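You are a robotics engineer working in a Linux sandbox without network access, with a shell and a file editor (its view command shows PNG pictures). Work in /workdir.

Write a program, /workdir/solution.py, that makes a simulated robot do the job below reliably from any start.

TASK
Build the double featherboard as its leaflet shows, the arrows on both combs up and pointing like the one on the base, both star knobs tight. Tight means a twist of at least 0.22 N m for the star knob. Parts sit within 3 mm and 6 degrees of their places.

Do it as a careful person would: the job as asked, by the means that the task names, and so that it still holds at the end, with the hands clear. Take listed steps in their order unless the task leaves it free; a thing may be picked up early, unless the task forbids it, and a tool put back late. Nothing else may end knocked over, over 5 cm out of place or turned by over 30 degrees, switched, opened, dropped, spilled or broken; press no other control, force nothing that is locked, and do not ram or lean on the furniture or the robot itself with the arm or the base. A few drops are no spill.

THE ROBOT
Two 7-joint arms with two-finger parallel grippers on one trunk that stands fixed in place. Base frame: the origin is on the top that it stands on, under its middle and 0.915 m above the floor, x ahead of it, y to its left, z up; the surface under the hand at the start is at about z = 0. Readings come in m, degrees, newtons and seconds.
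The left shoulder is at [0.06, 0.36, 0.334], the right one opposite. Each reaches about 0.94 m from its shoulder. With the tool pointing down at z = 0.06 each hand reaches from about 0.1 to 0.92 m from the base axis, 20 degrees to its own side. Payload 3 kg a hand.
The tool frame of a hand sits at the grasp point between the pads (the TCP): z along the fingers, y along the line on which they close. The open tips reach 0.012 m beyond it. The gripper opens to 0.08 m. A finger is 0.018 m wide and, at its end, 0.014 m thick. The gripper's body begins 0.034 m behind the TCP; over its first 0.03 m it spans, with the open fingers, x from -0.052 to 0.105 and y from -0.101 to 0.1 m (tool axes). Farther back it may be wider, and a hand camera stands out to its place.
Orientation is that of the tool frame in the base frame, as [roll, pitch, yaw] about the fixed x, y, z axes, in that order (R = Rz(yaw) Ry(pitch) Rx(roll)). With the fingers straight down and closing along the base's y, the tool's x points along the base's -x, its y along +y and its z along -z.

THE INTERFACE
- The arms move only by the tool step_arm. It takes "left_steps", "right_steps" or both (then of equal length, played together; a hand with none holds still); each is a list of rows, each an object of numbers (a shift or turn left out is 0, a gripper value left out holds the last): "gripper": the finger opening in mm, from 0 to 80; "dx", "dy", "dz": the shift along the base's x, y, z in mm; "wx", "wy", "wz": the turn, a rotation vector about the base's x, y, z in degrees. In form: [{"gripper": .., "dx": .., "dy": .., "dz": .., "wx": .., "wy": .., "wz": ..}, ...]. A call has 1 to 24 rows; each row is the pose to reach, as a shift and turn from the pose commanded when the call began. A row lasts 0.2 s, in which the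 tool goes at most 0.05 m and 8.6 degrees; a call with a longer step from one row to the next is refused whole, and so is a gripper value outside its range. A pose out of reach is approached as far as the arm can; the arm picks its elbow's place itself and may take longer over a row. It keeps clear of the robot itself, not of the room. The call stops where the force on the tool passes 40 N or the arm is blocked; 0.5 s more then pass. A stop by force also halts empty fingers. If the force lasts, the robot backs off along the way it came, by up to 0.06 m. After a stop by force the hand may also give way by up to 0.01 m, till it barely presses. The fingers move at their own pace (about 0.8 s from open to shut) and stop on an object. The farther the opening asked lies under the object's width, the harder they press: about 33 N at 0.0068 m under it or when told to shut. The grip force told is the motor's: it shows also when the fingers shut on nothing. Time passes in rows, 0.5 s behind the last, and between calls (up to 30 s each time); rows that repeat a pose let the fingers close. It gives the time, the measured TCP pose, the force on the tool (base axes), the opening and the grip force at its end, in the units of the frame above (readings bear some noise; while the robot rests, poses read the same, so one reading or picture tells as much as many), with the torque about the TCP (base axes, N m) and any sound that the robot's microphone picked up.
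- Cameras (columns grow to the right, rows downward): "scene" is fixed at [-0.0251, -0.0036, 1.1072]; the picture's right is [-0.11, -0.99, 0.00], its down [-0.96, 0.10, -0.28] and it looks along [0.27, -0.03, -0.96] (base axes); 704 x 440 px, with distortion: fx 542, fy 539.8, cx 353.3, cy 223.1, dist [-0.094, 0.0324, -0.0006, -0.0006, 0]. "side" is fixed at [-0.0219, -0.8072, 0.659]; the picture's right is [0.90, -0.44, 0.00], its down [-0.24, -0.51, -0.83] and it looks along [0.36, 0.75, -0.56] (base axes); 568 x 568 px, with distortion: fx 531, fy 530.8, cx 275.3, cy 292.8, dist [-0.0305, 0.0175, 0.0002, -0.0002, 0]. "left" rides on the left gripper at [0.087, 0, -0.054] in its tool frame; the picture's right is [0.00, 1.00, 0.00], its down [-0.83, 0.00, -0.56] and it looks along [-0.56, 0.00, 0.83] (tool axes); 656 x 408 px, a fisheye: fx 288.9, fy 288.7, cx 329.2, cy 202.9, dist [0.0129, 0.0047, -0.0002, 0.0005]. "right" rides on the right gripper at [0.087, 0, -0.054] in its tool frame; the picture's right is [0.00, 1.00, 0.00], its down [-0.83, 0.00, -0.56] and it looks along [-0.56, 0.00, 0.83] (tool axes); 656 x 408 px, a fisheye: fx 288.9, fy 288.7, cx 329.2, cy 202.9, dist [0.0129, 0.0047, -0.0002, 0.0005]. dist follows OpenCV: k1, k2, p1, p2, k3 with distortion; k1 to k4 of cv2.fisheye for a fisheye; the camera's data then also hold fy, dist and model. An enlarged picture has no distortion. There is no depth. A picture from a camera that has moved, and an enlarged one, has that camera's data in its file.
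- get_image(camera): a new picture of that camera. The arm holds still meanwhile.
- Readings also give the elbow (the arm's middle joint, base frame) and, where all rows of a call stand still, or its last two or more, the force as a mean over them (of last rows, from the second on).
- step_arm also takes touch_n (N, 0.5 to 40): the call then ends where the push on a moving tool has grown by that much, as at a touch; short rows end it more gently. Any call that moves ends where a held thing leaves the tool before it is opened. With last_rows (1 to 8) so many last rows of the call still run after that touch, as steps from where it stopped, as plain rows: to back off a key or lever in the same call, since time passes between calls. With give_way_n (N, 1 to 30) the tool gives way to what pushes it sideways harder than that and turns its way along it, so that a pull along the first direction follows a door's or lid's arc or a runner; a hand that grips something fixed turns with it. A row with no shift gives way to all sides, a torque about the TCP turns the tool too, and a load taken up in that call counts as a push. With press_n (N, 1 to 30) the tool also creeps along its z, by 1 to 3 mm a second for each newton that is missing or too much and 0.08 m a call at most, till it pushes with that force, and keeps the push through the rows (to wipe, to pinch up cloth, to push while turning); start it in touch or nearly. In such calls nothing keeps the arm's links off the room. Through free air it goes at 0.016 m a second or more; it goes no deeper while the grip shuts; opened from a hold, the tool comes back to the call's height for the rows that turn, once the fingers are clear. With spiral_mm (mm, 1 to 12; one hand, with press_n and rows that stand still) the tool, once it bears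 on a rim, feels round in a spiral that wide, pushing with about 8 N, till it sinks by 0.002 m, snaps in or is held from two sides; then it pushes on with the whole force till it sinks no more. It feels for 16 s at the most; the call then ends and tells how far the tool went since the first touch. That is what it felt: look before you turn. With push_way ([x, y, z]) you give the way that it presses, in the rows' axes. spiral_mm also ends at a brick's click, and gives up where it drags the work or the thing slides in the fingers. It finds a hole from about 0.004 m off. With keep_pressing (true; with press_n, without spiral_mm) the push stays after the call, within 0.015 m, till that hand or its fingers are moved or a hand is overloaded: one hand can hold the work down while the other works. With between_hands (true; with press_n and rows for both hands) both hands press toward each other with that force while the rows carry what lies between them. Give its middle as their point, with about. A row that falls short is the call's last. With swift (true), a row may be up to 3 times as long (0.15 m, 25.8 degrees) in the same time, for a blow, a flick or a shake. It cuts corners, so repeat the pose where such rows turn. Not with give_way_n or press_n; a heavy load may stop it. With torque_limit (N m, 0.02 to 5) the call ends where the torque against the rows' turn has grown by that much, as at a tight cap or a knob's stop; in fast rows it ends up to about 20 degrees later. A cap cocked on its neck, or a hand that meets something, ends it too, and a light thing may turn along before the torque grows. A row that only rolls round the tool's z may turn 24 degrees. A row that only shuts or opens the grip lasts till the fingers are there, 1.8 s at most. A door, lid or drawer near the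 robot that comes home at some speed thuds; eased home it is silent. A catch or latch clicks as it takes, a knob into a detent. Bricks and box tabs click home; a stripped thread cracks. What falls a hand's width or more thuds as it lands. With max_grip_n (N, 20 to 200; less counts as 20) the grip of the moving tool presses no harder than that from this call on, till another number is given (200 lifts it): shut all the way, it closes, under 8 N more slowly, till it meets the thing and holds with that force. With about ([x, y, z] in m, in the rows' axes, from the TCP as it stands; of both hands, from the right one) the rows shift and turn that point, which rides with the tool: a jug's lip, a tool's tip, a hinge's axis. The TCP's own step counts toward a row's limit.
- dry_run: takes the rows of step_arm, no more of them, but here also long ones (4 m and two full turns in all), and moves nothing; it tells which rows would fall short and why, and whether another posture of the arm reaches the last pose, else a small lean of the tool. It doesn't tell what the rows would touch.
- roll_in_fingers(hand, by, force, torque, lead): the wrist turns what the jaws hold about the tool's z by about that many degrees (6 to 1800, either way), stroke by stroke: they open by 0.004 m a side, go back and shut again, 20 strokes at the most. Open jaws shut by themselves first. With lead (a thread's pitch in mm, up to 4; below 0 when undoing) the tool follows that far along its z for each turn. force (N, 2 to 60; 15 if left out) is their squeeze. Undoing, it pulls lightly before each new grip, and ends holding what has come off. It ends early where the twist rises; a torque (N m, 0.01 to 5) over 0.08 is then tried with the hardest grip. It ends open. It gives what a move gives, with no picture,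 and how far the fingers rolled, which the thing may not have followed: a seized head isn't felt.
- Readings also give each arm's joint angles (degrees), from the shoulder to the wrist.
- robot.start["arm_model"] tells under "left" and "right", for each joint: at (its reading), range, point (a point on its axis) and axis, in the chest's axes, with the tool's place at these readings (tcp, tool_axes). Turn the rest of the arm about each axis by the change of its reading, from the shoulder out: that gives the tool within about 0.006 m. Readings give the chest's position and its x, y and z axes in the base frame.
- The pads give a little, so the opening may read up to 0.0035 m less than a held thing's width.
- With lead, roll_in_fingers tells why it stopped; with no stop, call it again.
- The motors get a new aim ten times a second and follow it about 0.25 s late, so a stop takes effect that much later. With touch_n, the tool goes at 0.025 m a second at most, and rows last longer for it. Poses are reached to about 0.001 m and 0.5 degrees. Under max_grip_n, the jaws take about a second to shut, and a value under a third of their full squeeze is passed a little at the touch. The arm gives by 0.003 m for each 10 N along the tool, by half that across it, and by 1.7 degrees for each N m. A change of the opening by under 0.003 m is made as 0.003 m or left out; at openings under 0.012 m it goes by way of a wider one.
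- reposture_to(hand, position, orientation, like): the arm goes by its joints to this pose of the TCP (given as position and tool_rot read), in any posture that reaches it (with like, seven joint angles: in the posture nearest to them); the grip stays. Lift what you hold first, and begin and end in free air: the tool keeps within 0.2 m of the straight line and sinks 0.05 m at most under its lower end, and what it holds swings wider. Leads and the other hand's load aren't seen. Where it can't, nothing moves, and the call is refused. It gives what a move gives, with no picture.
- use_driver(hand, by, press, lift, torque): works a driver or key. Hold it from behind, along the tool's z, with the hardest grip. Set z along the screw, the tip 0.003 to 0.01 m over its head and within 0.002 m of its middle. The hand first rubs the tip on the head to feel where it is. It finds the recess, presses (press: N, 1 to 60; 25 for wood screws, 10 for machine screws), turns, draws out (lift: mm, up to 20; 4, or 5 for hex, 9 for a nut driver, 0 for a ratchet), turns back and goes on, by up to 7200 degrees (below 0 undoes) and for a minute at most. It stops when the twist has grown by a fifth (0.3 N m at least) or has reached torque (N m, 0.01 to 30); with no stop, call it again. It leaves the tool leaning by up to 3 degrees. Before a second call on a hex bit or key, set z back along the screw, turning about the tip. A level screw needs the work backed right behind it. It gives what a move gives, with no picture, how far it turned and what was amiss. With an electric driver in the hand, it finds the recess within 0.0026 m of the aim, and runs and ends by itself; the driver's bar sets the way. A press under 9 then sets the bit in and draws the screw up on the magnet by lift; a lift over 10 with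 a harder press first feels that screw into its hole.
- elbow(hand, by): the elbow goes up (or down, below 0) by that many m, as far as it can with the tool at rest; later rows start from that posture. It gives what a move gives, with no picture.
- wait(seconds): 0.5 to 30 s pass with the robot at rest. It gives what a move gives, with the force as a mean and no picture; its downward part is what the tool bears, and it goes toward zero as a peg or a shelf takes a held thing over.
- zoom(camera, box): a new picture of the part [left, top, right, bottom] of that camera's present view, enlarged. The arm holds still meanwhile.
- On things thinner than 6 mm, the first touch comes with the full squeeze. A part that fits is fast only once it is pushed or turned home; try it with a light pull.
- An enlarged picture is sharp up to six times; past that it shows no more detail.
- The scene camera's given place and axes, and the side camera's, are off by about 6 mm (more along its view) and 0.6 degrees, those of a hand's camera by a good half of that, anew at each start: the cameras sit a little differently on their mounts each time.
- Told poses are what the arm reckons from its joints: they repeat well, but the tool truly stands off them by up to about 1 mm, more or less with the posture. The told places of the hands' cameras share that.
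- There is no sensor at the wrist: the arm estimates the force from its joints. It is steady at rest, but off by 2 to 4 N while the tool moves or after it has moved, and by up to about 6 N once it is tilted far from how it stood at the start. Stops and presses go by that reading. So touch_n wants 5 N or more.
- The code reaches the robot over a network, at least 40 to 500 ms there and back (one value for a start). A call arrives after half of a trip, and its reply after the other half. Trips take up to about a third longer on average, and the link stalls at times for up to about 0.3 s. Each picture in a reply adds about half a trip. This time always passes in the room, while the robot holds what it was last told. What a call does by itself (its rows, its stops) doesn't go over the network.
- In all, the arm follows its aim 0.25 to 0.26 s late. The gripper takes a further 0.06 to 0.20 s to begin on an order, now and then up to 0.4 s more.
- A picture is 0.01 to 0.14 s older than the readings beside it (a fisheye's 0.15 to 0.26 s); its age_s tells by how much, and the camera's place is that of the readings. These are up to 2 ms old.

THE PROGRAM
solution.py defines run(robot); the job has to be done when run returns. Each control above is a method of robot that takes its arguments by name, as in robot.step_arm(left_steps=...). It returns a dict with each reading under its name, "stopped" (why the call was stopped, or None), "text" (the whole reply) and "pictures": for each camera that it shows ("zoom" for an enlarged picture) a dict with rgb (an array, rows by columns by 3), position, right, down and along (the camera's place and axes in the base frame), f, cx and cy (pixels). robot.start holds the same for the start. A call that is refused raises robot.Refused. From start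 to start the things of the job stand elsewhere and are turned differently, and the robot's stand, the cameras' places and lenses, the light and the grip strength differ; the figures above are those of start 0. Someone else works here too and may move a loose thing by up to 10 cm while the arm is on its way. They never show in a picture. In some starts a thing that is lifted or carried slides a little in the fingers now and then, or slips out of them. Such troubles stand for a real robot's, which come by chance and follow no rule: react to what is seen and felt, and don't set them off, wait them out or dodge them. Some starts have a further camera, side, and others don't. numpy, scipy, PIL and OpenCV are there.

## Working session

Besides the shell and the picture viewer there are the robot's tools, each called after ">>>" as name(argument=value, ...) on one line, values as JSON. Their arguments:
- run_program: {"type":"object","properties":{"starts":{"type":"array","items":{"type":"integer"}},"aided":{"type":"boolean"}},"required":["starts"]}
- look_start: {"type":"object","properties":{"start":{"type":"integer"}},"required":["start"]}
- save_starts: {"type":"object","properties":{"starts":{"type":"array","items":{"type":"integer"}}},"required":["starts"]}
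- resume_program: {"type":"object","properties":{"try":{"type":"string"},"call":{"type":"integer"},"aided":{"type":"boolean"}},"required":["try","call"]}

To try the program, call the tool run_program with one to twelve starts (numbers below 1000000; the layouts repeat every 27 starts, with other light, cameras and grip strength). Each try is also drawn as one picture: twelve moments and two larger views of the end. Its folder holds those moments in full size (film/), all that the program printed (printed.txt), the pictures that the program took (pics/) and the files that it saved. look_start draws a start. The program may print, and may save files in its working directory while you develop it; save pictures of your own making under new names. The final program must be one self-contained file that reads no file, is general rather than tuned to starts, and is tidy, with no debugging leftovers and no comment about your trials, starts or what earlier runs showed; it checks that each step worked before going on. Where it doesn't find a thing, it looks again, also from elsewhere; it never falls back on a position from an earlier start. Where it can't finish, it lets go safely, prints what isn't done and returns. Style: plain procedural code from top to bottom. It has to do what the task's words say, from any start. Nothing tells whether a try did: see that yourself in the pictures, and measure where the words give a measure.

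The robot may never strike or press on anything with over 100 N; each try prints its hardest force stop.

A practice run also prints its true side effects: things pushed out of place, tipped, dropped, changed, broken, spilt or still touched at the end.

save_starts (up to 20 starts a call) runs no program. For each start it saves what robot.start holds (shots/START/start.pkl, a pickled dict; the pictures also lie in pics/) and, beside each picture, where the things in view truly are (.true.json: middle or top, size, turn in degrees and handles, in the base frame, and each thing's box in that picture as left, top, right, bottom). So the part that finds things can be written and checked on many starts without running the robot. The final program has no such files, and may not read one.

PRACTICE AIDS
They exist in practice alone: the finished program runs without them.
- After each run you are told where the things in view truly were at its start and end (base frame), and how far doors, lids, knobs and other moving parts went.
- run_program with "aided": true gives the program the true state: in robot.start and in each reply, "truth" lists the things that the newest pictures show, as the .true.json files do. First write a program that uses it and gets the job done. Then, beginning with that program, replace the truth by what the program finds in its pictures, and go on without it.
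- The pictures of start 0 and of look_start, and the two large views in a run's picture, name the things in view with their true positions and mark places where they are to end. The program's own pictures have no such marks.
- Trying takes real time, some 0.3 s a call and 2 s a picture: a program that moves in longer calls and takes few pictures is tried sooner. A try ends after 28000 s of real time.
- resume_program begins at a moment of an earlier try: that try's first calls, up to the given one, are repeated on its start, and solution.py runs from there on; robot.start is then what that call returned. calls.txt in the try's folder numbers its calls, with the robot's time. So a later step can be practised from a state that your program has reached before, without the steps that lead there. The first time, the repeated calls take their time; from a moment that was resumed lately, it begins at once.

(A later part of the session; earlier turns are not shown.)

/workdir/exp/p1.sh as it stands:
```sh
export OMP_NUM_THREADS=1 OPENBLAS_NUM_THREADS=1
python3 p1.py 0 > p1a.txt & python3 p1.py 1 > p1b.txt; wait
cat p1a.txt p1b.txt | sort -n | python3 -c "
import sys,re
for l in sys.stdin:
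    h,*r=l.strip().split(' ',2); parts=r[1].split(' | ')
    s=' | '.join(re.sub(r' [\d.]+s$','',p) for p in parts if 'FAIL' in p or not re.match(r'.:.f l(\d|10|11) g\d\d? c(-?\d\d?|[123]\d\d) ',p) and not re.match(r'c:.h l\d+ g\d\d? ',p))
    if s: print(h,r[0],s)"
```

```bash
cd /workdir; python3 build.py; cat src/a_head.py src/a_zdbg.py src/b_arm.py
```

```text
"""Builds the double featherboard: comb, two spacers, comb, two washers, two star knobs."""
import itertools
from types import SimpleNamespace as Record

import cv2
import numpy as np
from scipy import ndimage
from scipy.spatial.transform import Rotation

HANDS = ("left", "right")
UP = np.array([0.0, 0.0, 1.0])

# What the program knows at the moment: the robot, its last reply and the things it has seen.
now = Record()


class Trouble(Exception):
    """A step did not go as planned."""


class Refusal(Trouble):
    """The robot did not take a call."""


class NoRoom(Trouble):
    """No hand can get its fingers round a part."""


class DeadEnd(Exception):
    """The job cannot be finished."""


def best_of(options):
    """Of tuples that begin with a merit, the one with the highest."""
    return max(options, key=lambda option: option[0])


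def best_first(options):
    return sorted(options, key=lambda option: -option[0])


def cheapest_first(options):
    return sorted(options, key=lambda option: option[0])


def cheapest(plans):
    return min(plans, key=lambda plan: plan.cost, default=None)


# ---------------------------------------------------------------- geometry

def turn(axis, degrees):
    return Rotation.from_rotvec(unit(axis) * np.radians(degrees)).as_matrix()


def unit(v):
    v = np.asarray(v, float)
    return v / np.maximum(np.linalg.norm(v, axis=-1, keepdims=True), 1e-12)


def pose(position=(0, 0, 0), axes=np.eye(3)):
    T = np.eye(4)
    T[:3, :3], T[:3, 3] = axes, position
    return T


def inverse(T):
    return pose(-T[:3, :3].T @ T[:3, 3], T[:3, :3].T)


def apply(T, points):
    return np.asarray(points, float) @ T[:3, :3].T + T[:3, 3]


def shifted(T, by):
    return pose(T[:3, 3] + by, T[:3, :3])


def nudge(step):
    """The pose for a small step: three shifts, then a rotation vector in radians."""
    return pose(step[:3], Rotation.from_rotvec(step[3:]).as_matrix())


def apart(a, b):
    return np.linalg.norm(a - b)


def angle(a, b):
    return np.degrees(np.arccos(np.clip(unit(a) @ unit(b), -1, 1)))


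def heading(v):
    return np.degrees(np.arctan2(v[1], v[0]))


def turn_between(a, b):
    """By how many degrees two poses are turned against each other."""
    return np.degrees(Rotation.from_matrix(a[:3, :3] @ b[:3, :3].T).magnitude())


def is_close(a, b):
    return apart(a[:3, 3], b[:3, 3]) < 0.03 and turn_between(a, b) < 32


def swing(a, b):
    """The shortest turn that takes direction a to b."""
    return turn(np.cross(a, b) + [1e-9, 0, 0], angle(a, b))


def upright(axes):
    return swing(axes[:, 2], UP) @ axes


def tool_axes(yaw, lean=0.0):
    """Fingers down. At yaw 0 the camera is on the robot's side; a lean above 0 lowers it."""
    return turn(UP, yaw) @ np.diag([-1.0, 1.0, -1.0]) @ turn([0, 1, 0], -lean)


def block(centre, size, axes=np.eye(3)):
    return pose(centre, axes), np.asarray(size, float) / 2


def distance_to_blocks(points, blocks):
    """For each point, its distance to the nearest block (below 0 inside one)."""
    least = np.full(points.shape[:-1], 9.0)
    for T, half in blocks:
        d = np.abs((points - T[:3, 3]) @ T[:3, :3]) - half
        outside = np.sqrt((np.maximum(d, 0) ** 2).sum(-1))
        least = np.minimum(least, outside + np.minimum(d.max(-1), 0))
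    return least

import sys, time, pickle  #DBG
np.set_printoptions(precision=4, suppress=True, linewidth=200)  #DBG
import builtins  #DBG
def log(*a):  #DBG
    with open('log.txt', 'a') as f: builtins.print(*a, file=f)  #DBG
def print(*a, **k): log(*a); builtins.print(*a, **k)  #DBG
def dbg(*a):  #DBG
    log(f"[{now.reply['time_s']:.0f}]", *[np.round(x, 4 if np.abs(x).max() < 0.7 and x.size == 3 and False else (1 if np.abs(x).max() > 0.7 else 4)) if isinstance(x, np.ndarray) else x for x in a])  #DBG
def draw(view, items, name):  #DBG
    now.drawn = getattr(now, 'drawn', 0) + 1  #DBG
    im = np.clip(255 * (view.image / np.percentile(view.image, 99.5)) ** 0.8, 0, 255).astype(np.uint8)[:, :, ::-1].copy()  #DBG
    for kind, T, others in items:  #DBG
        for u in visible_edges(view, kind, T, others)[1]: cv2.circle(im, tuple(u.round().astype(int)), 1, (0, 0, 255), -1)  #DBG
    cv2.imwrite(f"v{now.drawn:03d}_{now.reply['time_s']:.0f}_{name}.jpg", im)  #DBG
    pickle.dump(dict(picture=view.picture, items=items, mount=now.mount, board=now.board, things=now.things, fitted=now.fitted, held=now.held, colour=now.board_colour, reply={k: v for k, v in now.reply.items() if k != 'pictures'}, centre=on_plane(view, [view.half, view.half], middle_of(items[0][0], items[0][1]), view.T[:3, 2]), reach=view.half * view.grain, grain=view.grain), open(f"v{now.drawn:03d}_{now.reply['time_s']:.0f}_{name}.pkl", 'wb'))  #DBG

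# ---------------------------------------------------------------- the arms

SHOULDER = {"left": np.array([0.06, 0.36, 0.334]), "right": np.array([0.06, -0.36, 0.334])}
MIRROR = {"left": -1.0, "right": 1.0}
JOINT_LOW = np.array([-164.0, -99, -164, 6, -164, -33, -209])
JOINT_HIGH = np.array([164.0, 99, 164, 174, 164, 179, 119])
JOINT_WEIGHT = np.array([1.0, 1.0, 0.8, 1.0, 0.7, 0.7, 0.3])
UPPER_ARM = np.array([0.0825, 0, 0.316])
FOREARM = np.array([-0.0825, 0, 0.384])
WRIST = np.array([-0.088, 0, 0.207])
FINGERTIP, WIDEST = 0.012, 0.08

# Balls that cover the links: frame, x, y, z, radius. The first six stay near the shoulder.
LINK_BALLS = np.array(
    [[0, 0, y, 0, 0.07] for y in (-0.065, 0.065)]
    + [[1, 0, 0, z, 0.07] for z in (0.06, 0.13, 0.2)] + [[1, 0.03, 0, 0.26, 0.075]]
    + [[2, 0, y, 0, 0.068] for y in (-0.055, 0.055)]
    + [[2, -0.05, 0, 0.05, 0.08], [2, -0.0825, 0, 0.11, 0.07], [2, -0.0825, 0, 0.17, 0.07]]
    + [[3, 0, y, z, 0.055] for y in (-0.06, 0.06) for z in (-0.15, -0.075, 0)]
    + [[4, 0, 0, 0, 0.06], [4, -0.045, 0, 0, 0.06], [4, -0.088, 0, -0.025, 0.058], [4, -0.088, 0, 0.03, 0.058]])
PALM = np.array([[0, 0, -0.125, 0.048]])


def hand_balls(opening):
    """Balls that cover the gripper, in the tool frame: x, y, z, radius."""
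    balls = [[0, 0, -0.125, 0.048], [0.05, 0, -0.085, 0.012], [-0.041, 0, -0.072, 0.017]]
    balls += [[0.092, y, -0.066, 0.017] for y in (-0.007, 0.007)]
    balls += [[x, y, -0.05, 0.005] for x in (-0.048, -0.035) for y in (-0.012, 0, 0.012)]
    balls += [[x, y, -0.125, 0.024] for x in (-0.02, 0.02) for y in (-0.068, 0.068)]
    balls += [[0, y, z, r] for y in (-0.072, -0.036, 0, 0.036, 0.072) for z, r in ((-0.085, 0.03), (-0.06, 0.027))]
    balls += [[x, y, -0.043, 0.009] for x in (-0.011, 0.011) for y in np.linspace(-0.092, 0.092, 11)]
    for side in (-1, 1):
        balls += [[x, side * (opening / 2 + y), z, 0.003] for x in (-0.006, 0.006)
                  for y in (0.003, 0.011) for z in (-0.003, FINGERTIP - 0.003)]
        balls += [[0, side * (opening / 2 + 0.013), -0.012, 0.009], [0, side * (opening / 2 + 0.018), -0.026, 0.011]]
    return np.array(balls)


def about_z(a):
    c, s, o = np.cos(a), np.sin(a), np.zeros_like(a)
    return np.stack([c, -s, o, s, c, o, o, o, o + 1], -1).reshape(-1, 3, 3)


def about_y(a):
    c, s, o = np.cos(a), np.sin(a), np.zeros_like(a)
    return np.stack([c, o, s, o, o + 1, o, -s, o, c], -1).reshape(-1, 3, 3)


def link_frames(hand, postures):
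    """Origins and axes of shoulder, upper arm, elbow, forearm, wrist and tool for each posture."""
    q, m = np.radians(np.atleast_2d(postures)), MIRROR[hand]
    R0 = about_z(m * q[:, 0])
    R1 = R0 @ about_y(q[:, 1]) @ about_z(m * q[:, 2])
    R2 = R1 @ about_y(q[:, 3])
    R3 = R2 @ about_z(m * q[:, 4])
    R4 = R3 @ about_y(q[:, 5])
    R5 = R4 @ about_z(m * q[:, 6])
    shoulder = np.tile(SHOULDER[hand], (len(q), 1))
    elbow = shoulder + R1 @ UPPER_ARM
    wrist = elbow + R2 @ FOREARM
    return (np.stack([shoulder, shoulder, elbow, wrist, wrist, wrist + R4 @ WRIST], 1),
            np.stack([R0, R1, R2, R3, R4, R5], 1))


def tool_at(hand, posture):
    origins, axes = link_frames(hand, posture)
    return pose(origins[0, 5], axes[0, 5])


def postures_for(hand, T, margin=3.0, step=1.5):
    """All postures that put the tool at T, solved in closed form for each angle of the last joint."""
    m = MIRROR[hand]
    q7 = np.radians(np.arange(JOINT_LOW[6], JOINT_HIGH[6], step))
    R4 = T[:3, :3] @ about_z(-m * q7)
    reach = T[:3, 3] - R4 @ WRIST - SHOULDER[hand]
    a, b = np.linalg.norm(UPPER_ARM), np.linalg.norm(FOREARM)
    bend = ((reach ** 2).sum(1) - a * a - b * b) / (2 * a * b)
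    q4 = np.arccos(np.clip(bend, -1, 1)) + np.arcsin(UPPER_ARM[0] / a) - np.arcsin(FOREARM[0] / b)
    in_forearm = about_y(-q4) @ UPPER_ARM + FOREARM
    in_wrist = np.einsum("nji,nj->ni", R4, reach)
    sine = -in_wrist[:, 1] / in_forearm[:, 0]
    ok = (np.abs(bend) < 0.97) & (np.abs(sine) < 1)
    q7, q4, in_forearm, in_wrist, sine, R4 = (v[ok] for v in (q7, q4, in_forearm, in_wrist, sine, R4))
    found = []
    for q5 in (np.arcsin(sine), np.pi - np.arcsin(sine)):
        q6 = np.arctan2(np.cos(q5) * in_forearm[:, 0], in_forearm[:, 2]) - np.arctan2(in_wrist[:, 0], in_wrist[:, 2])
        R1 = R4 @ about_y(-q6) @ about_z(-q5) @ about_y(-q4)
        for s in (1, -1):
            q1 = np.arctan2(s * R1[:, 1, 2], s * R1[:, 0, 2])
            q2 = s * np.arccos(np.clip(R1[:, 2, 2], -1, 1))
            q3 = np.arctan2(s * R1[:, 2, 1], -s * R1[:, 2, 0])
            found.append(np.stack([m * q1, q2, m * q3, q4, m * q5, q6, q7], 1))
    middle = (JOINT_LOW + JOINT_HIGH) / 2
    q = (np.degrees(np.concatenate(found)) - middle + 180) % 360 - 180 + middle
    return q[((q > JOINT_LOW + margin) & (q < JOINT_HIGH - margin)).all(1)]


def arm_balls(hand, postures, tool_balls):
    """Centres (posture, ball, xyz) and radii of the balls on the links, then of those on the tool."""
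    origins, axes = link_frames(hand, postures)
    balls = np.vstack([LINK_BALLS, np.c_[np.full(len(tool_balls), 5), tool_balls]])
    frame = balls[:, 0].astype(int)
    return origins[:, frame] + np.einsum("nbij,bj->nbi", axes[:, frame], balls[:, 1:4]), balls[:, 4]


def other(hand):
    return HANDS[1 - HANDS.index(hand)]


def column_gap(hand, points):
    """Distance from points to the space round an arm's column that the robot does not go into."""
    aside = np.linalg.norm(points[..., :2] - SHOULDER[hand][:2], axis=-1)
    radius = np.interp(points[..., 2], [0.14, 0.25], [0.104, 0.112])
    return np.hypot(aside, np.maximum(points[..., 2] - 0.35, 0)) - radius


def ball_gaps(centres, their_centres, their_radii):
    """For each centre, its distance to the nearest of those balls."""
    square = (centres ** 2).sum(-1)[..., None] + (their_centres ** 2).sum(-1) - 2 * centres @ their_centres.T
    return (np.sqrt(np.maximum(square, 0)) - their_radii).min(-1)


def arm_cover(hand, posture):
    """Centres and radii of the balls that cover an arm in that posture, with its hand as it is."""
    centres, radii = arm_balls(hand, posture, tool_cover(hand))
    return centres[0], radii


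def arm_clearance(hand, postures, tool_balls, blocks, other_arm=None):
    """For each posture, the room that its links and that its tool have, as two arrays."""
    centres, radii = arm_balls(hand, postures, tool_balls)
    gap = np.minimum(distance_to_blocks(centres, blocks), column_gap(other(hand), centres))
    n = len(LINK_BALLS)
    gap[:, 11:] = np.minimum(gap[:, 11:], column_gap(hand, centres[:, 11:]))
    if other_arm is not None:
        gap = np.minimum(gap, ball_gaps(centres, *other_arm) - 0.025)
    own = np.linalg.norm(centres[:, n:, None] - centres[:, None, :6], axis=-1) - radii[:6]
    gap[:, n:] = np.minimum(gap[:, n:], own.min(-1))
    gap -= radii
    return gap[:, :n].min(1), gap[:, n:].min(1)


def tool_clearance(poses, tool_balls, blocks):
    """For each pose, the room that the tool has there."""
    centres = np.array([apply(T, tool_balls[:, :3]) for T in poses])
    gap = np.minimum(distance_to_blocks(centres, blocks), np.minimum(*(column_gap(hand, centres) for hand in HANDS)))
    return (gap - tool_balls[:, 3]).min(1)


def posture_cost(hand, postures):
    """Low for easy postures: the elbow high, the wrist unflipped, the joints far from their limits."""
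    slack = np.minimum(postures - JOINT_LOW, JOINT_HIGH - postures)
    elbow = link_frames(hand, postures)[0][:, 2]
    return (4 * np.maximum(0, 15 - slack).sum(1) + 600 * np.maximum(0, 0.58 - elbow[:, 2])
            + 0.25 * np.abs(postures[:, [0, 2, 4]]).sum(1))


def joint_distance(a, b):
    return np.linalg.norm((a - b) * JOINT_WEIGHT, axis=-1)


def best_posture(hand, stations, blocks, near, other_arm=None):
    """The easiest posture at the first pose from which the arm can go on through the further ones.

    Returns its cost and the posture, or None if there is none.
    """
    chain = [postures_for(hand, stations[0])]
    for T in stations[1:]:
        further = postures_for(hand, T, margin=2.0)
        if not len(further) or not len(chain[0]):
            return None
        jumps = joint_distance(chain[-1][:, None], further[None])
        chain.append(further[jumps.argmin(1)])
        chain = [q[jumps.min(1) < 40] for q in chain]
    if not len(chain[0]):
        return None
    change = joint_distance(chain[0], near)
    cost = np.mean([posture_cost(hand, q) for q in chain], 0)
    cost += 2.0 * change - 70 if is_close(tool_at(hand, near), stations[0]) else 0.4 * change
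    order = np.argsort(cost)
    for batch in (order[:24:4], order[24::8]):
        if len(batch):
            links, wrist = arm_clearance(hand, np.concatenate([q[batch] for q in chain]), PALM, blocks, other_arm)
            room = np.minimum(links, wrist + 0.01).reshape(len(chain), -1).min(0)
            total = np.where(room > 0.012, cost[batch] + 2000 * np.maximum(0, 0.04 - room), np.inf)
            if np.isfinite(total.min()):
                return total.min(), chain[0][batch[total.argmin()]]
    return None


# ---------------------------------------------------------------- moving

def command(name, **arguments):
    """Calls the robot and checks that the hands still have what they held. Returns why it stopped early, or None."""
    try:
        now.reply = getattr(now.robot, name)(**arguments)
    except now.robot.Refused as refusal:
        raise Refusal(f"{name} was refused: {refusal}")
    now.is_still = name == "wait"
    if now.reply['time_s'] > 3000: raise SystemExit('too long')  #DBG
    if now.reply['stopped'] and 'as much as was asked' not in now.reply['stopped']: dbg('STOP', name, now.reply['stopped'][:150])  #DBG
    for hand, grip in now.held.items():
        if grip and opening(hand) < grip.width - 0.007:
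            now.held[hand], now.spot = None, apply(tool(hand) @ grip.T, SHAPES[grip.kind].middle)
            raise Trouble(f"a {grip.kind} slipped out of the {hand} hand")
    return now.reply["stopped"]


def play(hand, rows, **options):
    """Plays rows with one hand. Returns why they stopped early, or None."""
    return command("step_arm", **{hand + "_steps": rows}, **options)


def settle():
    """Lets the arms come to rest: they creep on after a move, and a picture is older than the readings beside it."""
    if not now.is_still:
        was = [tool(hand) for hand in HANDS]  #DBG
        command("wait", seconds=0.5)
        now.crept = getattr(now, 'crept', []) + [max((round(1000 * float(np.linalg.norm(tool(hand)[:3, 3] - T[:3, 3])), 1), round(float(turn_between(tool(hand), T)), 1)) for hand, T in zip(HANDS, was))]  #DBG


def joints(hand):
    return np.array(now.reply[hand + "_joint angles"], float)


def tool(hand):
    axes = Rotation.from_euler("xyz", now.reply[hand + "_tool_rot"], degrees=True).as_matrix()
    return pose(now.reply[hand + "_position"], axes)


def opening(hand):
    return now.reply[hand + "_opening"]


def twist(hand):
    return now.reply[hand + "_torque"][2]


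def cover_with(grip):
    cover = SHAPES[grip.kind].balls
    return np.vstack([hand_balls(grip.width), np.c_[apply(grip.T, cover[:, :3]), cover[:, 3]]])


def tool_cover(hand):
    """Balls that cover the gripper and what it holds."""
    return cover_with(now.held[hand]) if now.held[hand] else hand_balls(opening(hand))


def leg_is_free(hand, a, b, balls, blocks, other_arm, ends):
    """Whether the straight way between two postures is clear; near the ends it may be as tight as there."""
    way = np.linspace(a, b, int(joint_distance(a, b) / 2.5) + 3)
    links, tool_gap = arm_clearance(hand, way, balls, blocks, other_arm)
    tcp = link_frames(hand, way)[0][:, 5]
    need_links, need_tool = np.full(len(way), 0.015), np.full(len(way), 0.025)
    for posture, link_room, tool_room in ends:
        away = joint_distance(way, posture)
        need_links = np.minimum(need_links, link_room - 0.003 + 0.0002 * away)
        need_tool = np.minimum(need_tool, tool_room - 0.002 + 0.0004 * away)
    return (links > need_links).all() and (tool_gap > need_tool).all() and tcp[:, 2].max() < 0.62


def raised(hand, posture, by):
    options = postures_for(hand, shifted(tool_at(hand, posture), by))
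    return options[[joint_distance(options, posture).argmin()]] if len(options) else np.empty((0, 7))


def plan_way(hand, goal):
    """Postures that lead from the present one to the goal, found by growing a tree from each end."""
    start, around = joints(hand), (tool_cover(hand), obstacles(), arm_cover(other(hand), joints(other(hand))))
    ends = [(q, *(gap[0] for gap in arm_clearance(hand, q, *around))) for q in (start, goal)]
    if min(ends[1][1:]) < 0.002:
        raise Trouble(f"the {hand} arm has no room where it is to go")

    def free(a, b):
        return leg_is_free(hand, a, b, *around, ends)

    if free(start, goal):
        return [goal]
    trees = [[[start]], [[goal]]]
    tries = [(side, q) for lift in (0.05, 0.1, 0.18) for side, end in enumerate((start, goal))
             for q in raised(hand, end, lift * UP)]
    for k in range(400):
        spread = (12 + k / 8) / JOINT_WEIGHT ** 0.5
        q = start + (goal - start) * now.random.random() + now.random.normal(size=7) * spread
        tries.append((k % 2, np.clip(q, JOINT_LOW + 5, JOINT_HIGH - 5)))
    for side, q in tries:
        if min(gap[0] for gap in arm_clearance(hand, q, *around)) < 0.015:
            continue
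        branch = min(trees[side], key=lambda way: joint_distance(way[-1], q))
        if not free(branch[-1], q):
            continue
        trees[side].append(branch + [q])
        for meeting in sorted(trees[1 - side], key=lambda way: joint_distance(way[-1], q))[:3]:
            if free(q, meeting[-1]):
                way = (branch + [q] + meeting[::-1])[::1 - 2 * side]
                short = [0]
                while short[-1] < len(way) - 1:
                    i = short[-1]
                    short.append(next(j for j in range(len(way) - 1, i, -1) if j == i + 1 or free(way[i], way[j])))
                return [way[i] for i in short[1:]]
    raise Trouble(f"the {hand} arm finds no clear way")


def split_leg(hand, a, b):
    """Cuts a leg into pieces in which the tool stays near the straight line and hardly sinks."""
    tcp = link_frames(hand, np.linspace(a, b, 11))[0][:, 5]
    stray = np.linalg.norm(tcp - np.linspace(tcp[0], tcp[-1], 11), axis=1).max()
    sink = min(tcp[0, 2], tcp[-1, 2]) - tcp[:, 2].min()
    if stray < 0.1 and sink < 0.025:
        return [b]
    return split_leg(hand, a, (a + b) / 2) + split_leg(hand, (a + b) / 2, b)


def reposture(hand, posture):
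    """Goes by the joints to a posture; a way that the robot refuses as a whole is taken in halves."""
    T, start = tool_at(hand, posture), joints(hand)
    angles = Rotation.from_matrix(T[:3, :3]).as_euler("xyz", degrees=True)
    try:
        stopped = command("reposture_to", hand=hand, position=T[:3, 3].tolist(), orientation=angles.tolist(),
                          like=posture.tolist())
    except Refusal:
        if joint_distance(start, posture) < 12:
            raise
        reposture(hand, (start + posture) / 2)
        reposture(hand, posture)
    else:
        if stopped:
            raise Trouble(stopped)


def follow_way(hand, posture):
    if joint_distance(joints(hand), posture) > 1:
        for goal in plan_way(hand, posture):
            for q in split_leg(hand, joints(hand), goal):
                reposture(hand, q)


def arms_gap(hand, way, other_posture):
    """How near an arm that goes through these postures comes to the other one."""
    centres, radii = arm_balls(hand, way, tool_cover(hand))
    return (ball_gaps(centres, *arm_cover(other(hand), other_posture)) - radii).min()


def park(hand, others_way=None):
    """Puts the hand high up on its own side, as clear as can be of the postures that the other arm is to go through."""
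    blocks, side, options = obstacles(), -MIRROR[hand], []
    other_arm = arm_cover(other(hand), joints(other(hand)))
    way = joints(other(hand)) if others_way is None else others_way
    for z, y, x in itertools.product((0.36, 0.5), (0.42, 0.54, 0.66, 0.33), (0.42, 0.33)):
        T = pose([x, side * y, z], tool_axes(side * 60 * (y > 0.6)))
        has_room = tool_clearance([T], tool_cover(hand), blocks)[0] > 0.03
        found = has_room and best_posture(hand, [T], blocks, joints(hand), other_arm)
        if found:
            options.append((arms_gap(other(hand), way, found[1]), found[1]))
            if options[-1][0] > 0.08:
                break
    if options:
        follow_way(hand, best_of(options)[1])


def travel(hand, posture):
    """Takes the arm through free air to a posture; the other arm makes room if it holds nothing."""
    way = np.linspace(joints(hand), posture, 12)
    if not now.held[other(hand)] and arms_gap(hand, way, joints(other(hand))) < 0.07:
        park(other(hand), way)
    follow_way(hand, posture)


def slide(hand, T, stride=0.02, rest=0, **options):
    """Moves the tool to T on a straight line. Returns why it stopped early, or None."""
    while True:
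        here = tool(hand)
        shift = T[:3, 3] - here[:3, 3]
        spin = Rotation.from_matrix(T[:3, :3] @ here[:3, :3].T).as_rotvec(degrees=True)
        count = int(max(np.linalg.norm(shift) / stride, np.linalg.norm(spin) / 6)) + 1
        steps = [np.r_[1000 * shift, spin] * min(1.0, k / count) for k in range(1, count + rest + 1)][:24]
        rows = [dict(zip(("dx", "dy", "dz", "wx", "wy", "wz"), step.tolist())) for step in steps]
        stopped = play(hand, rows, **options)
        to_go = apart(tool(hand)[:3, 3], T[:3, 3])
        if stopped or count <= 24 and to_go < 0.005:
            return stopped
        if to_go > max(0.005, np.linalg.norm(shift) - 0.003):
            return "the arm fell short"


def glide(hand, T, **options):
    """Moves the tool to T on a straight line on which nothing should stop it."""
    stopped = slide(hand, T, **options)
    if stopped:
        raise Trouble(stopped)


def roll(hand, degrees):
    """Turns a hand that points down about its own axis, anticlockwise as seen from above."""
    count = int(abs(degrees) / 20) + 1
    stopped = play(hand, [{"wz": float(degrees * k / count)} for k in range(1, count + 1)])
    if stopped:
        raise Trouble(stopped)


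def set_grip(hand, width, force=200):
    if width == 0 or abs(min(width, WIDEST) - opening(hand)) > 0.002:
        play(hand, [{"gripper": 1000 * float(min(width, WIDEST))}], max_grip_n=force)
```

```bash
cd /workdir; cat src/c_shapes.py src/d_see.py src/e_room.py src/f_look.py
```

```text
# ---------------------------------------------------------------- the parts
# A shape is a table of edge points: place, direction, the normals of the two faces that meet
# there, and whether the edge is sharp (a smooth one shows only on the outline). Sizes in mm.

def edge_rows(a, b, normal_1, normal_2, sharp, spacing):
    count = max(1, round(np.linalg.norm(b - a) / spacing))
    places = a + (b - a) * ((np.arange(count) + 0.5) / count)[:, None]
    return np.c_[places / 1000, np.tile(np.r_[unit(b - a), normal_1, normal_2, sharp], (count, 1))]


def loft(rings, spacing, sharp_rings=None):
    """Edges of a solid given by anticlockwise polygons (z, corners), from the bottom up."""
    rings = [np.c_[corners, np.full(len(corners), z)] for z, corners in rings]
    sides = [unit(np.cross(np.roll(low, -1, 0) - low, high - low)) for low, high in zip(rings, rings[1:])]
    faces = [np.tile(-UP, (len(rings[0]), 1))] + sides + [np.tile(UP, (len(rings[0]), 1))]
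    rows = []
    for k, ring in enumerate(rings):
        for i in range(len(ring)):
            sharp = sharp_rings is None or k in sharp_rings
            rows.append(edge_rows(ring[i], ring[(i + 1) % len(ring)], faces[k][i], faces[k + 1][i], sharp, spacing))
            if k < len(sides):
                corner = sides[k][i - 1] @ sides[k][i] < 0.6
                rows.append(edge_rows(ring[i], rings[k + 1][i], sides[k][i - 1], sides[k][i], corner, spacing))
    return np.vstack(rows)


def marking(corners, z, facing, spacing):
    """Edges of a figure on a flat face: a printed arrow, or the rim of a hole."""
    ring = np.c_[corners, np.full(len(corners), z)]
    pairs = zip(ring, np.roll(ring, -1, 0))
    return np.vstack([edge_rows(a, b, facing * UP, facing * UP, True, spacing) for a, b in pairs])


def circle(radius, count=48, lobes=0.0, y=0.0):
    a = 2 * np.pi * np.arange(count) / count
    return (radius + lobes * np.cos(6 * a))[:, None] * np.c_[np.cos(a), np.sin(a)] + [0, y]


def rectangle(x0, x1, y0, y1):
    return np.array([[x0, y0], [x1, y0], [x1, y1], [x0, y1]], float)


def arrow(x, length, head=17.5, width=7.0, shaft=2.0):
    tail, neck = length / 2, head - length / 2
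    corners = [[-shaft, tail], [-shaft, neck], [-width, neck], [0, -tail], [width, neck], [shaft, neck], [shaft, tail]]
    return np.array(corners) + [x, 0]


def mm_block(x0, x1, y0, y1, z0, z1):
    low, high = np.array([x0, y0, z0]) / 1000, np.array([x1, y1, z1]) / 1000
    return block((low + high) / 2, high - low)


def shape(edges, middle, slabs=(), rounds=(), blocks=None, balls=()):
    """Slabs and rounds (y, radius, lobes, z0, z1) hide edges; the arms avoid the blocks; balls cover it when held."""
    edges, middle = np.vstack(edges), np.array(middle) / 1000
    return Record(edges=edges, middle=middle, radius=np.linalg.norm(edges[:, :3] - middle, axis=1).max(),
                  slabs=slabs, rounds=np.array(rounds, float) / 1000, blocks=blocks or slabs,
                  balls=np.array(balls, float) / 1000)


# In m: where the studs stand and end, and how thick the parts are.
STUD_Y, STUD_TOP = 0.045, 0.079
PLATE, COMB, SPACER, WASHER = 0.016, 0.014, 0.020, 0.002
BASE_ARROW = marking(arrow(-43.1, 46.3, 17.7, 7.15, 2.05), 16, 1, 1.5)


def base_shape():
    """Its origin lies on the board midway between the studs; its arrow points along -y."""
    edges = [loft([(0, rectangle(-60, 14, -84.3, 84.3)), (15, rectangle(-60, 14, -84.3, 84.3)),
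                   (16, rectangle(-59, 13, -83.3, 83.3))], 3, sharp_rings=[]), BASE_ARROW]
    edges += [loft([(16, circle(3.95, 24, y=y)), (76.9, circle(3.95, 24, y=y)), (78.8, circle(2.5, 24, y=y))], 2, [])
              for y in (-45, 45)]
    plate = mm_block(-60, 14, -84.3, 84.3, 0, 16)
    return shape(edges, [-23, 0, 16], [plate], [[y, 4, 0, 0, 78] for y in (-45, 45)],
                 [plate] + [mm_block(-4, 4, y - 4, y + 4, 0, 79) for y in (-45, 45)])


def comb_shape():
    """Its origin lies on the plain face midway between the slots; feathers along +x, arrow along -y."""
    outline = np.array([[-13.5, -75], [13.5, -75], [13.5, -61.5], [42.5, -76.5], [42.5, 60], [13.5, 75], [-13.5, 75]])
    edges = [loft([(0, outline), (14, outline)], 3)]
    edges += [marking(rectangle(-8, 8, y - 4.6, y + 4.6), z, facing, 1.5)
              for y in (-45, 45) for z, facing in ((0, -1), (14, 1))]
    edges.append(marking(arrow(0.4, 46.2), 14, 1, 1.5))
    balls = [[x, y, 7, 9] for x in (-5, 14.5, 34) for y in np.linspace(-68, 68, 7)]
    return shape(edges, [14.5, 0, 7], [mm_block(-13.5, 13.5, -75, 75, 0, 14), mm_block(13.5, 42.5, -62, 60, 0, 14)],
                 blocks=[mm_block(-13.5, 42.5, -76.5, 75, 0, 14)], balls=balls)


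def ring_shape(radius, bore, height):
    edges = [loft([(0, circle(radius)), (height, circle(radius))], 1.5),
             marking(circle(bore, 24), 0, -1, 1.5), marking(circle(bore, 24), height, 1, 1.5)]
    return shape(edges, [0, 0, height / 2], rounds=[[0, radius, 0, 0, height]],
                 blocks=[mm_block(-radius, radius, -radius, radius, 0, height)], balls=[[0, 0, height / 2, radius]])


def knob_shape():
    """Its origin lies at the mouth of its thread; one lobe points along +x."""
    rim, inset = circle(17.9, 72, 2.15), circle(16.0, 72, 2.1)
    edges = [loft([(12, inset), (13.2, rim), (21.9, rim), (24, inset)], 1.5, [0, 3]),
             loft([(0, circle(9.6)), (12, circle(9.6))], 1.5, [0]), marking(circle(4.0, 24), 0, -1, 1.5)]
    return shape(edges, [0, 0, 12], rounds=[[0, 9.6, 0, 0, 12], [0, 17.6, 2.15, 13, 23]],
                 blocks=[mm_block(-19, 19, -19, 19, 0, 24)], balls=[[0, 0, 15, 19]])


def board_shape():
    outline = rectangle(-155, 155, -380, 380)
    return shape([loft([(0, outline), (12, outline)], 5)], [0, 0, 12], [mm_block(-155, 155, -380, 380, 0, 12)])


def pads_shape():
    """The edges of the dark finger pads, fully open, as the hand's camera sees them. Its origin is the TCP."""
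    lines = np.array([[[8.7, 42, 10.7], [8.7, 48.5, 10.7]], [[8.7, 49.8, 9], [8.7, 49.9, -3]],
                      [[7, 48.7, -4.7], [-6.5, 48.7, -4.7]], [[-8.6, 48, -4.7], [-8.6, 42, -4.7]]])
    facing = unit([1, 0, -1])
    edges = [edge_rows(a * [1, s, 1], b * [1, s, 1], facing, facing, True, 0.6) for a, b in lines for s in (-1, 1)]
    return shape(edges, [0, 0, 0])


SHAPES = {"base": base_shape(), "comb": comb_shape(), "spacer": ring_shape(11, 4.5, 20),
          "washer": ring_shape(12, 4.4, 2), "knob": knob_shape(), "board": board_shape(), "pads": pads_shape()}


# ---------------------------------------------------------------- pictures

def camera_pose(picture):
    """Where the camera truly is: the told place, mended by what is known of its mount."""
    u, _, vt = np.linalg.svd(np.array([picture["right"], picture["down"], picture["along"]], float).T)
    return pose(picture["position"], u @ vt) @ now.mount[picture["camera"]]


def through_lens(picture, points):
    """Pixels of points given in the camera's frame."""
    x, y, z = np.moveaxis(points, -1, 0)
    if picture.get("model") == "fisheye":
        k, r = picture["dist"], np.hypot(x, y) + 1e-12
        t = np.arctan2(r, z)
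        scale = t * (1 + k[0] * t ** 2 + k[1] * t ** 4 + k[2] * t ** 6 + k[3] * t ** 8) / r
        a, b = x * scale, y * scale
    else:
        a, b = x / np.maximum(z, 1e-6), y / np.maximum(z, 1e-6)
        if "dist" in picture:
            k1, k2, p1, p2, k3 = picture["dist"]
            r2 = np.minimum(a * a + b * b, 2.0)
            scale = 1 + k1 * r2 + k2 * r2 ** 2 + k3 * r2 ** 3
            a, b = (a * scale + 2 * p1 * a * b + p2 * (r2 + 2 * a * a),
                    b * scale + 2 * p2 * a * b + p1 * (r2 + 2 * b * b))
    return np.stack([picture["f"] * a + picture["cx"], picture.get("fy", picture["f"]) * b + picture["cy"]], -1)


def pixels(picture, points):
    return through_lens(picture, apply(inverse(camera_pose(picture)), points))


def sample(image, uv):
    uv = uv.astype(np.float32)
    return cv2.remap(image, uv[..., 0], uv[..., 1], cv2.INTER_LINEAR, borderMode=cv2.BORDER_REPLICATE)


def in_picture(picture, uv, border=3):
    height, width = picture["rgb"].shape[:2]
    inside = ((uv > border) & (uv < np.array([width, height]) - border - 1)).all(-1)
    if picture.get("model") == "fisheye":
        inside &= np.hypot(uv[..., 0] - picture["cx"], uv[..., 1] - picture["cy"]) < 1.08 * picture["f"]
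    return inside


def make_view(picture, centre, reach, grain, level=False):
    """What lies within reach of centre, redrawn as by a plain camera with pixels of that grain (m) there.

    That camera is aimed at centre; for a level view it looks straight down, so that the scale is the same all over.
    """
    C = camera_pose(picture)
    z = -UP if level else unit(centre - C[:3, 3])
    x = unit(np.cross(-np.eye(3)[0] if level else C[:3, 1], z))
    aim = np.array([x, np.cross(z, x), z]).T
    target, half = (centre - C[:3, 3]) @ aim / grain, int(reach / grain)
    across = np.arange(-half, half + 1.0)
    rays = np.stack(np.broadcast_arrays(across[None], across[:, None], 0.0), -1) + target
    uv = through_lens(picture, rays @ aim.T @ C[:3, :3])
    stretch = np.linalg.norm(uv[half, half + 1] - uv[half, half])
    image = cv2.GaussianBlur(picture["rgb"].astype(np.float32), (0, 0), max(0.6, 0.8 * stretch))
    image, valid = sample(image, uv), in_picture(picture, uv)
    dx, dy = (cv2.Sobel(image, -1, *d, scale=1 / 8) for d in ((1, 0), (0, 1)))
    energy = (dx * dx + dy * dy).sum(-1)
    noise = np.sqrt(np.percentile(energy[valid], 40)) + 0.05 if valid.any() else 1.0
    field = np.stack([(dx * dx - dy * dy).sum(-1), 2 * (dx * dy).sum(-1)], -1) / (energy + (4 * noise) ** 2)[..., None]
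    field = (field * valid[..., None]).astype(np.float32)
    return Record(picture=picture, T=pose(C[:3, 3], aim), f=target[2], origin=half - target[:2], half=half,
                  grain=grain, image=image, valid=valid, free=valid.copy(), noise=noise,
                  soft=cv2.GaussianBlur(field, (0, 0), 0.8))


def view_pixels(view, points):
    inside = apply(inverse(view.T), points)
    return view.f * inside[..., :2] / inside[..., 2:] + view.origin


def view_rays(view, uv):
    return np.concatenate([uv - view.origin, np.full_like(uv[..., :1], view.f)], -1) @ view.T[:3, :3].T


def on_plane(view, uv, point, normal=UP):
    """Where the rays of these pixels meet the plane through that point."""
    rays = view_rays(view, np.asarray(uv, float))
    return view.T[:3, 3] + rays * ((point - view.T[:3, 3]) @ normal) / (rays @ normal)[..., None]


# ---------------------------------------------------------------- fitting shapes to pictures

def behind_blocks(points, eye, blocks, grow):
    """Which points have a block between themselves and the eye."""
    if not len(blocks):
        return np.zeros(len(points), bool)
    T, half = (np.array(column) for column in zip(*blocks))
    start, half = (points - T[:, None, :3, 3]) @ T[:, :3, :3], half[:, None] + grow
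    way = (eye - points) @ T[:, :3, :3] + 1e-12
    near, far = (-half - start) / way, (half - start) / way
    enter, leave = np.minimum(near, far).max(-1), np.maximum(near, far).min(-1)
    return ((enter < leave) & (leave > 0) & (enter < 1)).any(0)


def behind_shape(points, eye, kind, T, grow):
    """Which points are hidden by a part at pose T."""
    form = SHAPES[kind]
    points, eye = apply(inverse(T), points), apply(inverse(T), eye)
    hidden = behind_blocks(points, eye, form.slabs, grow)
    way = eye - points + 1e-12
    for y, radius, lobes, z0, z1 in form.rounds:
        ends = np.sort((np.array([z0 - grow, z1 + grow]) - points[:, 2:]) / way[:, 2:], 1)
        nearest = -((points[:, :2] - [0, y]) * way[:, :2]).sum(1) / (way[:, :2] ** 2).sum(1)
        span = (radius + lobes) / np.linalg.norm(way[:, :2], axis=1)
        enter = np.maximum(np.maximum(ends[:, 0], 0), nearest - span)
        leave = np.minimum(ends[:, 1], nearest + span)
        on_way = points[:, None, :2] - [0, y] + np.linspace(enter, leave, 9).T[..., None] * way[:, None, :2]
        rim = radius + grow + lobes * np.cos(6 * np.arctan2(on_way[..., 1], on_way[..., 0]))
        hidden |= (enter < leave) & (np.linalg.norm(on_way, axis=-1) < rim).any(1)
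    return hidden


def in_view(view, uv):
    at = np.clip(uv.round().astype(int), 0, 2 * view.half)
    return (np.abs(uv - view.half) < view.half - 3).all(1) & view.valid[at[:, 1], at[:, 0]]


def uncovered(view, points, kind, T, others):
    """Which of these points on a part are hidden neither by the hands nor by other parts."""
    eye = view.T[:3, 3]
    clear = ~behind_blocks(points, eye, in_the_way(view.picture["hiders"], eye, T, kind), 0.0)
    for thing in others:
        if in_the_way(blocks_of([thing]), eye, T, kind):
            clear &= ~behind_shape(points, eye, thing.kind, thing.T, -0.0002)
    return clear


def visible_edges(view, kind, T, others=()):
    """The edge points of a part that this view shows: places, pixels, normals in the picture, the share not hidden."""
    edges, eye = SHAPES[kind].edges, view.T[:3, 3]
    towards = apply(inverse(T), eye) - edges[:, :3]
    front_1, front_2 = (towards * edges[:, 6:9]).sum(1) > 0, (towards * edges[:, 9:12]).sum(1) > 0
    rows = np.flatnonzero((front_1 != front_2) | (front_1 & (edges[:, 12] > 0)))
    points = apply(T, edges[rows, :3])
    uv = view_pixels(view, points)
    along = view_pixels(view, points + 1e-4 * edges[rows, 3:6] @ T[:3, :3].T) - uv
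    shown = in_view(view, uv) & (np.linalg.norm(along, axis=1) > 0.3e-4 / view.grain)
    shown = np.flatnonzero(shown & ~behind_shape(points, eye, kind, T, -0.0004))
    shown = shown[np.unique(uv[shown].round().astype(int) // 3 @ [1, 9999], return_index=True)[1]]
    for part in riders(kind, T):
        shown = shown[~behind_shape(points[shown], eye, part.kind, part.T, 0.0005)]
    whole, shown = len(shown), shown[uncovered(view, points[shown], kind, T, others)]
    return points[shown], uv[shown], unit(along[shown][:, ::-1] * [1, -1]), len(shown) / max(whole, 1)


def in_the_way(blocks, eye, T, kind):
    """Those of the blocks that may stand between the eye and a part."""
    middle = middle_of(kind, T)
    return blocks if behind_blocks(middle[None], eye, blocks, SHAPES[kind].radius)[0] else []


def doubled(normals):
    return np.c_[normals[:, 0] ** 2 - normals[:, 1] ** 2, 2 * normals[:, 0] * normals[:, 1]]


def edge_offsets(view, kind, T, search, others=()):
    """For each visible edge point: its place, the way across it, how far off the picture's edge is, a weight."""
    points, uv, normals, share = visible_edges(view, kind, T, others)
    if len(points) < 6:
        return np.zeros((0, 3)), np.zeros((0, 3)), np.zeros(0), np.zeros(0), 0.0
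    steps = np.arange(-search - 2, search + 2.1, 0.5)
    lines = uv[:, None] + steps[None, :, None] * normals[:, None]
    beside = (normals[:, ::-1] * [1, -1])[:, None]
    strips = [sample(view.image, lines + k * beside) for k in (-1.5, 0, 1.5)]
    profile = sum(strips) / 3
    across = np.linalg.norm(profile[:, 2:] - profile[:, :-2], axis=-1)
    lengthwise = np.linalg.norm(strips[2] - strips[0], axis=-1)[:, 1:-1] / 3
    steps = steps[1:-1]
    peak = (across[:, 1:-1] >= across[:, :-2]) & (across[:, 1:-1] > across[:, 2:])
    clutter = 9 * lengthwise ** 2 + (3 * view.noise) ** 2 + (0.012 * profile[:, 1:-1, 1]) ** 2
    quality = across ** 2 / (across ** 2 + clutter)
    merit = (quality * across ** 0.3 * np.exp(-(steps / search) ** 2))[:, 1:-1] * peak
    i, k = np.arange(len(points)), merit.argmax(1) + 1
    before, top, after = across[i, k - 1], across[i, k], across[i, k + 1]
    offset = steps[k] + 0.25 * np.clip((after - before) / np.maximum(2 * top - before - after, 1e-6), -1, 1)
    depth = (points - view.T[:3, 3]) @ view.T[:3, 2]
    way = np.c_[normals, -((uv - view.origin) * normals).sum(1) / view.f] @ view.T[:3, :3].T
    return points, way, offset * depth / view.f, quality[i, k] * peak.any(1), share


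def support(view, kind, T, others=()):
    """How well the picture bears out a part's edges, from 0 to 1, going by the direction in which it does so least."""
    points, ways, offsets, weights, share = edge_offsets(view, kind, T, 2.0, others)
    if len(offsets) < 20:
        return 0.0
    compass, borne = view.T[:3, :2] @ circle(1, 12).T, weights * np.exp(-(offsets / (1.3 * view.grain)) ** 2)
    directions = unit(ways @ compass) ** 2
    least = (borne @ directions / directions.sum(0)).min()
    if kind == "spacer":
        # Any corner in the picture bears out half of its boxy outline, so each half has to do its share.
        halves = (points - points.mean(0)) @ compass > 0
        least = min(least, 1.4 * (borne @ halves / halves.sum(0)).min())
    return least * min(1.0, share / 0.35, len(offsets) / (70 if kind in LARGE else 20))


def refine(view, kind, start, slack, frame=np.eye(3), searches=(8, 5, 4, 3, 2, 2), others=()):
    """Moves a part's pose till its edges lie on the picture's edges, which it seeks so many pixels wide.

    slack says how far it may stray from the start: three shifts (mm), three turns (degrees), in the frame's axes.
    """
    T, stiffness = start, np.diag(np.r_[np.array(slack[:3]) / 1000, np.radians(slack[3:])] ** -2.0)
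    for search in searches:
        middle = middle_of(kind, T)
        strayed = np.r_[(middle - middle_of(kind, start)) @ frame,
                        Rotation.from_matrix(T[:3, :3] @ start[:3, :3].T).as_rotvec() @ frame]
        points, way, offsets, weights, _ = edge_offsets(view, kind, T, search, others)
        weights = weights / (1 + (offsets / (0.35 * search * view.grain)) ** 2) ** 2 / (2 * view.grain) ** 2
        J = np.c_[way @ frame, np.cross(points - middle, way) @ frame]
        pull = J.T @ (weights * offsets) - stiffness @ strayed
        step = np.linalg.solve(stiffness + J.T @ (J * weights[:, None]), pull)
        T = pose(middle) @ nudge(np.r_[frame @ step[:3], frame @ step[3:]]) @ pose(-middle) @ T
    return T


def middle_of(kind, T):
    return apply(T, SHAPES[kind].middle)


def slide_match(view, kind, T, within, others=(), normal=UP, landmarks=()):
    """Slides a part's outline over the view, together with those of the landmarks that are fitted on it.

    Returns the best match and the pose, moved in a plane, that gives it.
    """
    _, uv, normals, share = visible_edges(view, kind, T, others)
    if len(uv) < 15 or share < 0.2:
        return 0.0, T
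    for part in landmarks:
        _, more_uv, more_normals, _ = visible_edges(view, part.kind, T @ part.T, others)
        uv, normals = np.vstack([uv, more_uv]), np.vstack([normals, more_normals])
    span = int(within / view.grain)
    at = uv.round().astype(int)
    low = at.min(0)
    stencil = np.zeros((*(at.max(0) - low + 1)[::-1], 2), np.float32)
    np.add.at(stencil, (at[:, 1] - low[1], at[:, 0] - low[0]), doubled(normals) / len(uv))
    corner = np.maximum(low - span, 0)
    region = view.soft[corner[1]:low[1] + stencil.shape[0] + span, corner[0]:low[0] + stencil.shape[1] + span]
    _, best, _, where = cv2.minMaxLoc(cv2.matchTemplate(region, stencil, cv2.TM_CCORR))
    middle = middle_of(kind, T)
    found = on_plane(view, view_pixels(view, middle) + corner + where - low, middle, normal)
    return best * min(1.0, share / 0.5), shifted(T, found - middle)


# ---------------------------------------------------------------- the bench

BOARD_SIZE = np.array([0.31, 0.76, 0.012])
BOARD_TOP = 0.012
WALL_ASIDE = 0.59
RISERS = [(x, -0.235) for x in (-0.09, 0)] + [(x, 0.234 + y) for x in (-0.075, 0.055) for y in (-0.045, 0.045)]


def ground_blocks():
    """The bench top, the kit board and the risers on it."""
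    blocks = [block([0, 0, -0.5], [4, 4, 1]), block([0, 0, BOARD_TOP / 2], BOARD_SIZE)]
    blocks += [block([x, y, BOARD_TOP + 0.004], [0.043, 0.012, 0.008]) for x, y in RISERS]
    return [(now.board @ T, half) for T, half in blocks]


def room_blocks():
    """The space round the kit board that the arms keep out of: walls, leaflets, other gear, the camera's post."""
    lean = turn([0, 1, 0], 36)
    around = [block([0, WALL_ASIDE + 0.5, 1], [4, 1, 3]), block([0.87, 0, 1], [1, 4, 3]),
              block(np.array([0.172, 0.05, 0]) + lean @ [0.05, 0, 0.165], [0.1, 0.94, 0.34], lean),
              block([0.22, -0.53, 0.04], [0.2, 0.17, 0.09]), block([-0.04, -0.75, 0.04], [0.15, 0.4, 0.08]),
              block([0.1, -1.09, 0.09], [0.5, 1.0, 0.18])]
    camera_post = [block([-0.04, 0, 0.6], [0.14, 0.09, 1.2]), block([0, 0, 0.03], [0.15, 0.11, 0.06])]
    return [(now.board @ T, half) for T, half in around] + camera_post


def riders(kind, T, level=False):
    """The parts that are fitted on a thing that stands at T: as they were last seen, or else pressed level."""
    return [Record(kind=part.kind, T=T @ (pose(part.spot) if level and part.kind == "comb" else part.T))
            for part in now.fitted.values() if kind == "base"]


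def known(but=None, level=False):
    """All parts whose places are known, except those in the hands."""
    things = [thing for thing in now.things if thing is not but]
    return things + [part for thing in things for part in riders(thing.kind, thing.T, level)]


def blocks_of(things):
    return [(thing.T @ T, half) for thing in things for T, half in SHAPES[thing.kind].blocks]


def obstacles(but=None, level=False):
    return ground_blocks() + room_blocks() + blocks_of(known(but, level))


def bearers(things):
    """The blocks on which a small part may lie."""
    return ground_blocks() + blocks_of(thing for thing in things if thing.kind in LARGE)

# ---------------------------------------------------------------- taking pictures

def hand_hiders(hand):
    """Blocks for the fingers and the gripper's body, which hide things from the cameras."""
    half, T = 500 * opening(hand), tool(hand)
    pieces = [mm_block(-30, 24, -104, 104, -100, -34)]
    for side in (-1, 1):
        for y0, y1, z0, z1 in ((-1, 15.5, -8, 13), (5, 23, -17, -6), (12, 29, -36, -15)):
            pieces.append(mm_block(-11, 11, *sorted((side * (half + y0), side * (half + y1))), z0, z1))
    return [(T @ place, size) for place, size in pieces]


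def label(picture, camera):
    return dict(picture, camera=camera, hiders=[piece for hand in HANDS for piece in hand_hiders(hand)])


def photo(camera):
    settle()
    return label(now.robot.get_image(camera=camera)["pictures"][camera], camera)


def eye(camera):
    """The camera's pose at this moment."""
    first = now.first[camera]
    return tool(camera) @ now.seat[camera] @ now.mount[camera] if camera in HANDS else camera_pose(first)


def close_up(camera, centre, reach):
    """An enlarged picture of what lies within reach of centre."""
    settle()
    lens, target = now.first[camera], apply(inverse(eye(camera)), centre)
    across = unit(np.cross([0, 1, 0], target))
    ring = circle(reach, 12)
    uv = through_lens(lens, target + ring[:, :1] * across + ring[:, 1:] * unit(np.cross(target, across)))
    height, width = lens["rgb"].shape[:2]
    low, high = np.maximum(uv.min(0) - 4, 0), np.minimum(uv.max(0) + 4, [width, height])
    if (high - low).min() < 12 or (high - low).max() > 400:
        return photo(camera)
    return label(now.robot.zoom(camera=camera, box=[int(v) for v in (*low, *high)])["pictures"]["zoom"], camera)


def view_of(camera, centre, reach):
    """A view of what lies within reach of centre, about as fine as the camera's enlarged picture."""
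    distance = np.linalg.norm(centre - eye(camera)[:3, 3])
    return make_view(close_up(camera, centre, reach), centre, reach, max(reach / 280, distance / 800))


def calibrate(hand, picture):
    """Finds how a hand's camera sits on its mount from where it sees the open fingers. Tells whether it found them."""
    T, C = tool(hand), camera_pose(picture)
    view = make_view(dict(picture, hiders=[]), T[:3, 3], 0.08, 0.0003)
    axes = view.T[:3, :3]
    matches = [slide_match(view, "pads", shifted(T, depth * axes[:, 2]), 0.012, normal=axes[:, 2])
               for depth in np.linspace(-0.018, 0.018, 25)]
    seen = refine(view, "pads", best_of(matches)[1], [5, 5, 5, 0.3, 0.3, 0.3], axes, (4, 3, 2, 2))
    if support(view, "pads", seen) < 0.6:
        return False
    now.mount[hand] = now.mount[hand] @ inverse(C) @ T @ inverse(seen) @ C
    return True
```

```bash
cd /workdir/exp; time sh p1.sh
```

```text
1 14 k:rf l0 g106 c292
3 13 c:rf l22 g96 c298 | k:ls l10 g105 c466 | k:rs l35 g115 c241
4 13 c:rf l22 g96 c310
5 10 c:rf l22 g96 c302
6 14 s:rs l0 g80 c313 | s:rs l42 g116 c238
8 11 s:ls l0 g80 c254 | s:rs l42 g116 c235
9 17 c:rf l22 g96 c311
10 11 k:rs l0 g40 c194 | k:rs l35 g117 c241
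11 22 s:rs l15 g175 c483 | s:rs l35 g102 c254 | k:ls l22 g44 c252
13 15 k:rs l48 g244 c335
14 9 k:ls l10 g20 c229
16 11 s:rs l0 g80 c281 | s:rs l42 g116 c259 | k:lf l0 g110 c276
17 13 s:rs l0 g80 c276 | s:rs l28 g88 c254 | k:ls l0 g104 c335
18 10 k:lf l0 g143 c196
19 10 c:rf l22 g96 c300
20 10 c:rf l22 g96 c310
21 16 c:rf l22 g96 c313
22 13 s:ls l28 g238 c609 | s:rs l42 g116 c239 | k:rs l28 g96 c372
23 11 s:ls l22 g173 c417 | s:rs l28 g88 c250
24 11 k:ls l10 g20 c204
25 9 c:rf l22 g96 c296 | k:rh l10 g120 c495
26 12 k:lf l0 g110 c195
real	2m55.533s
user	5m29.028s
sys	0m0.711s
```

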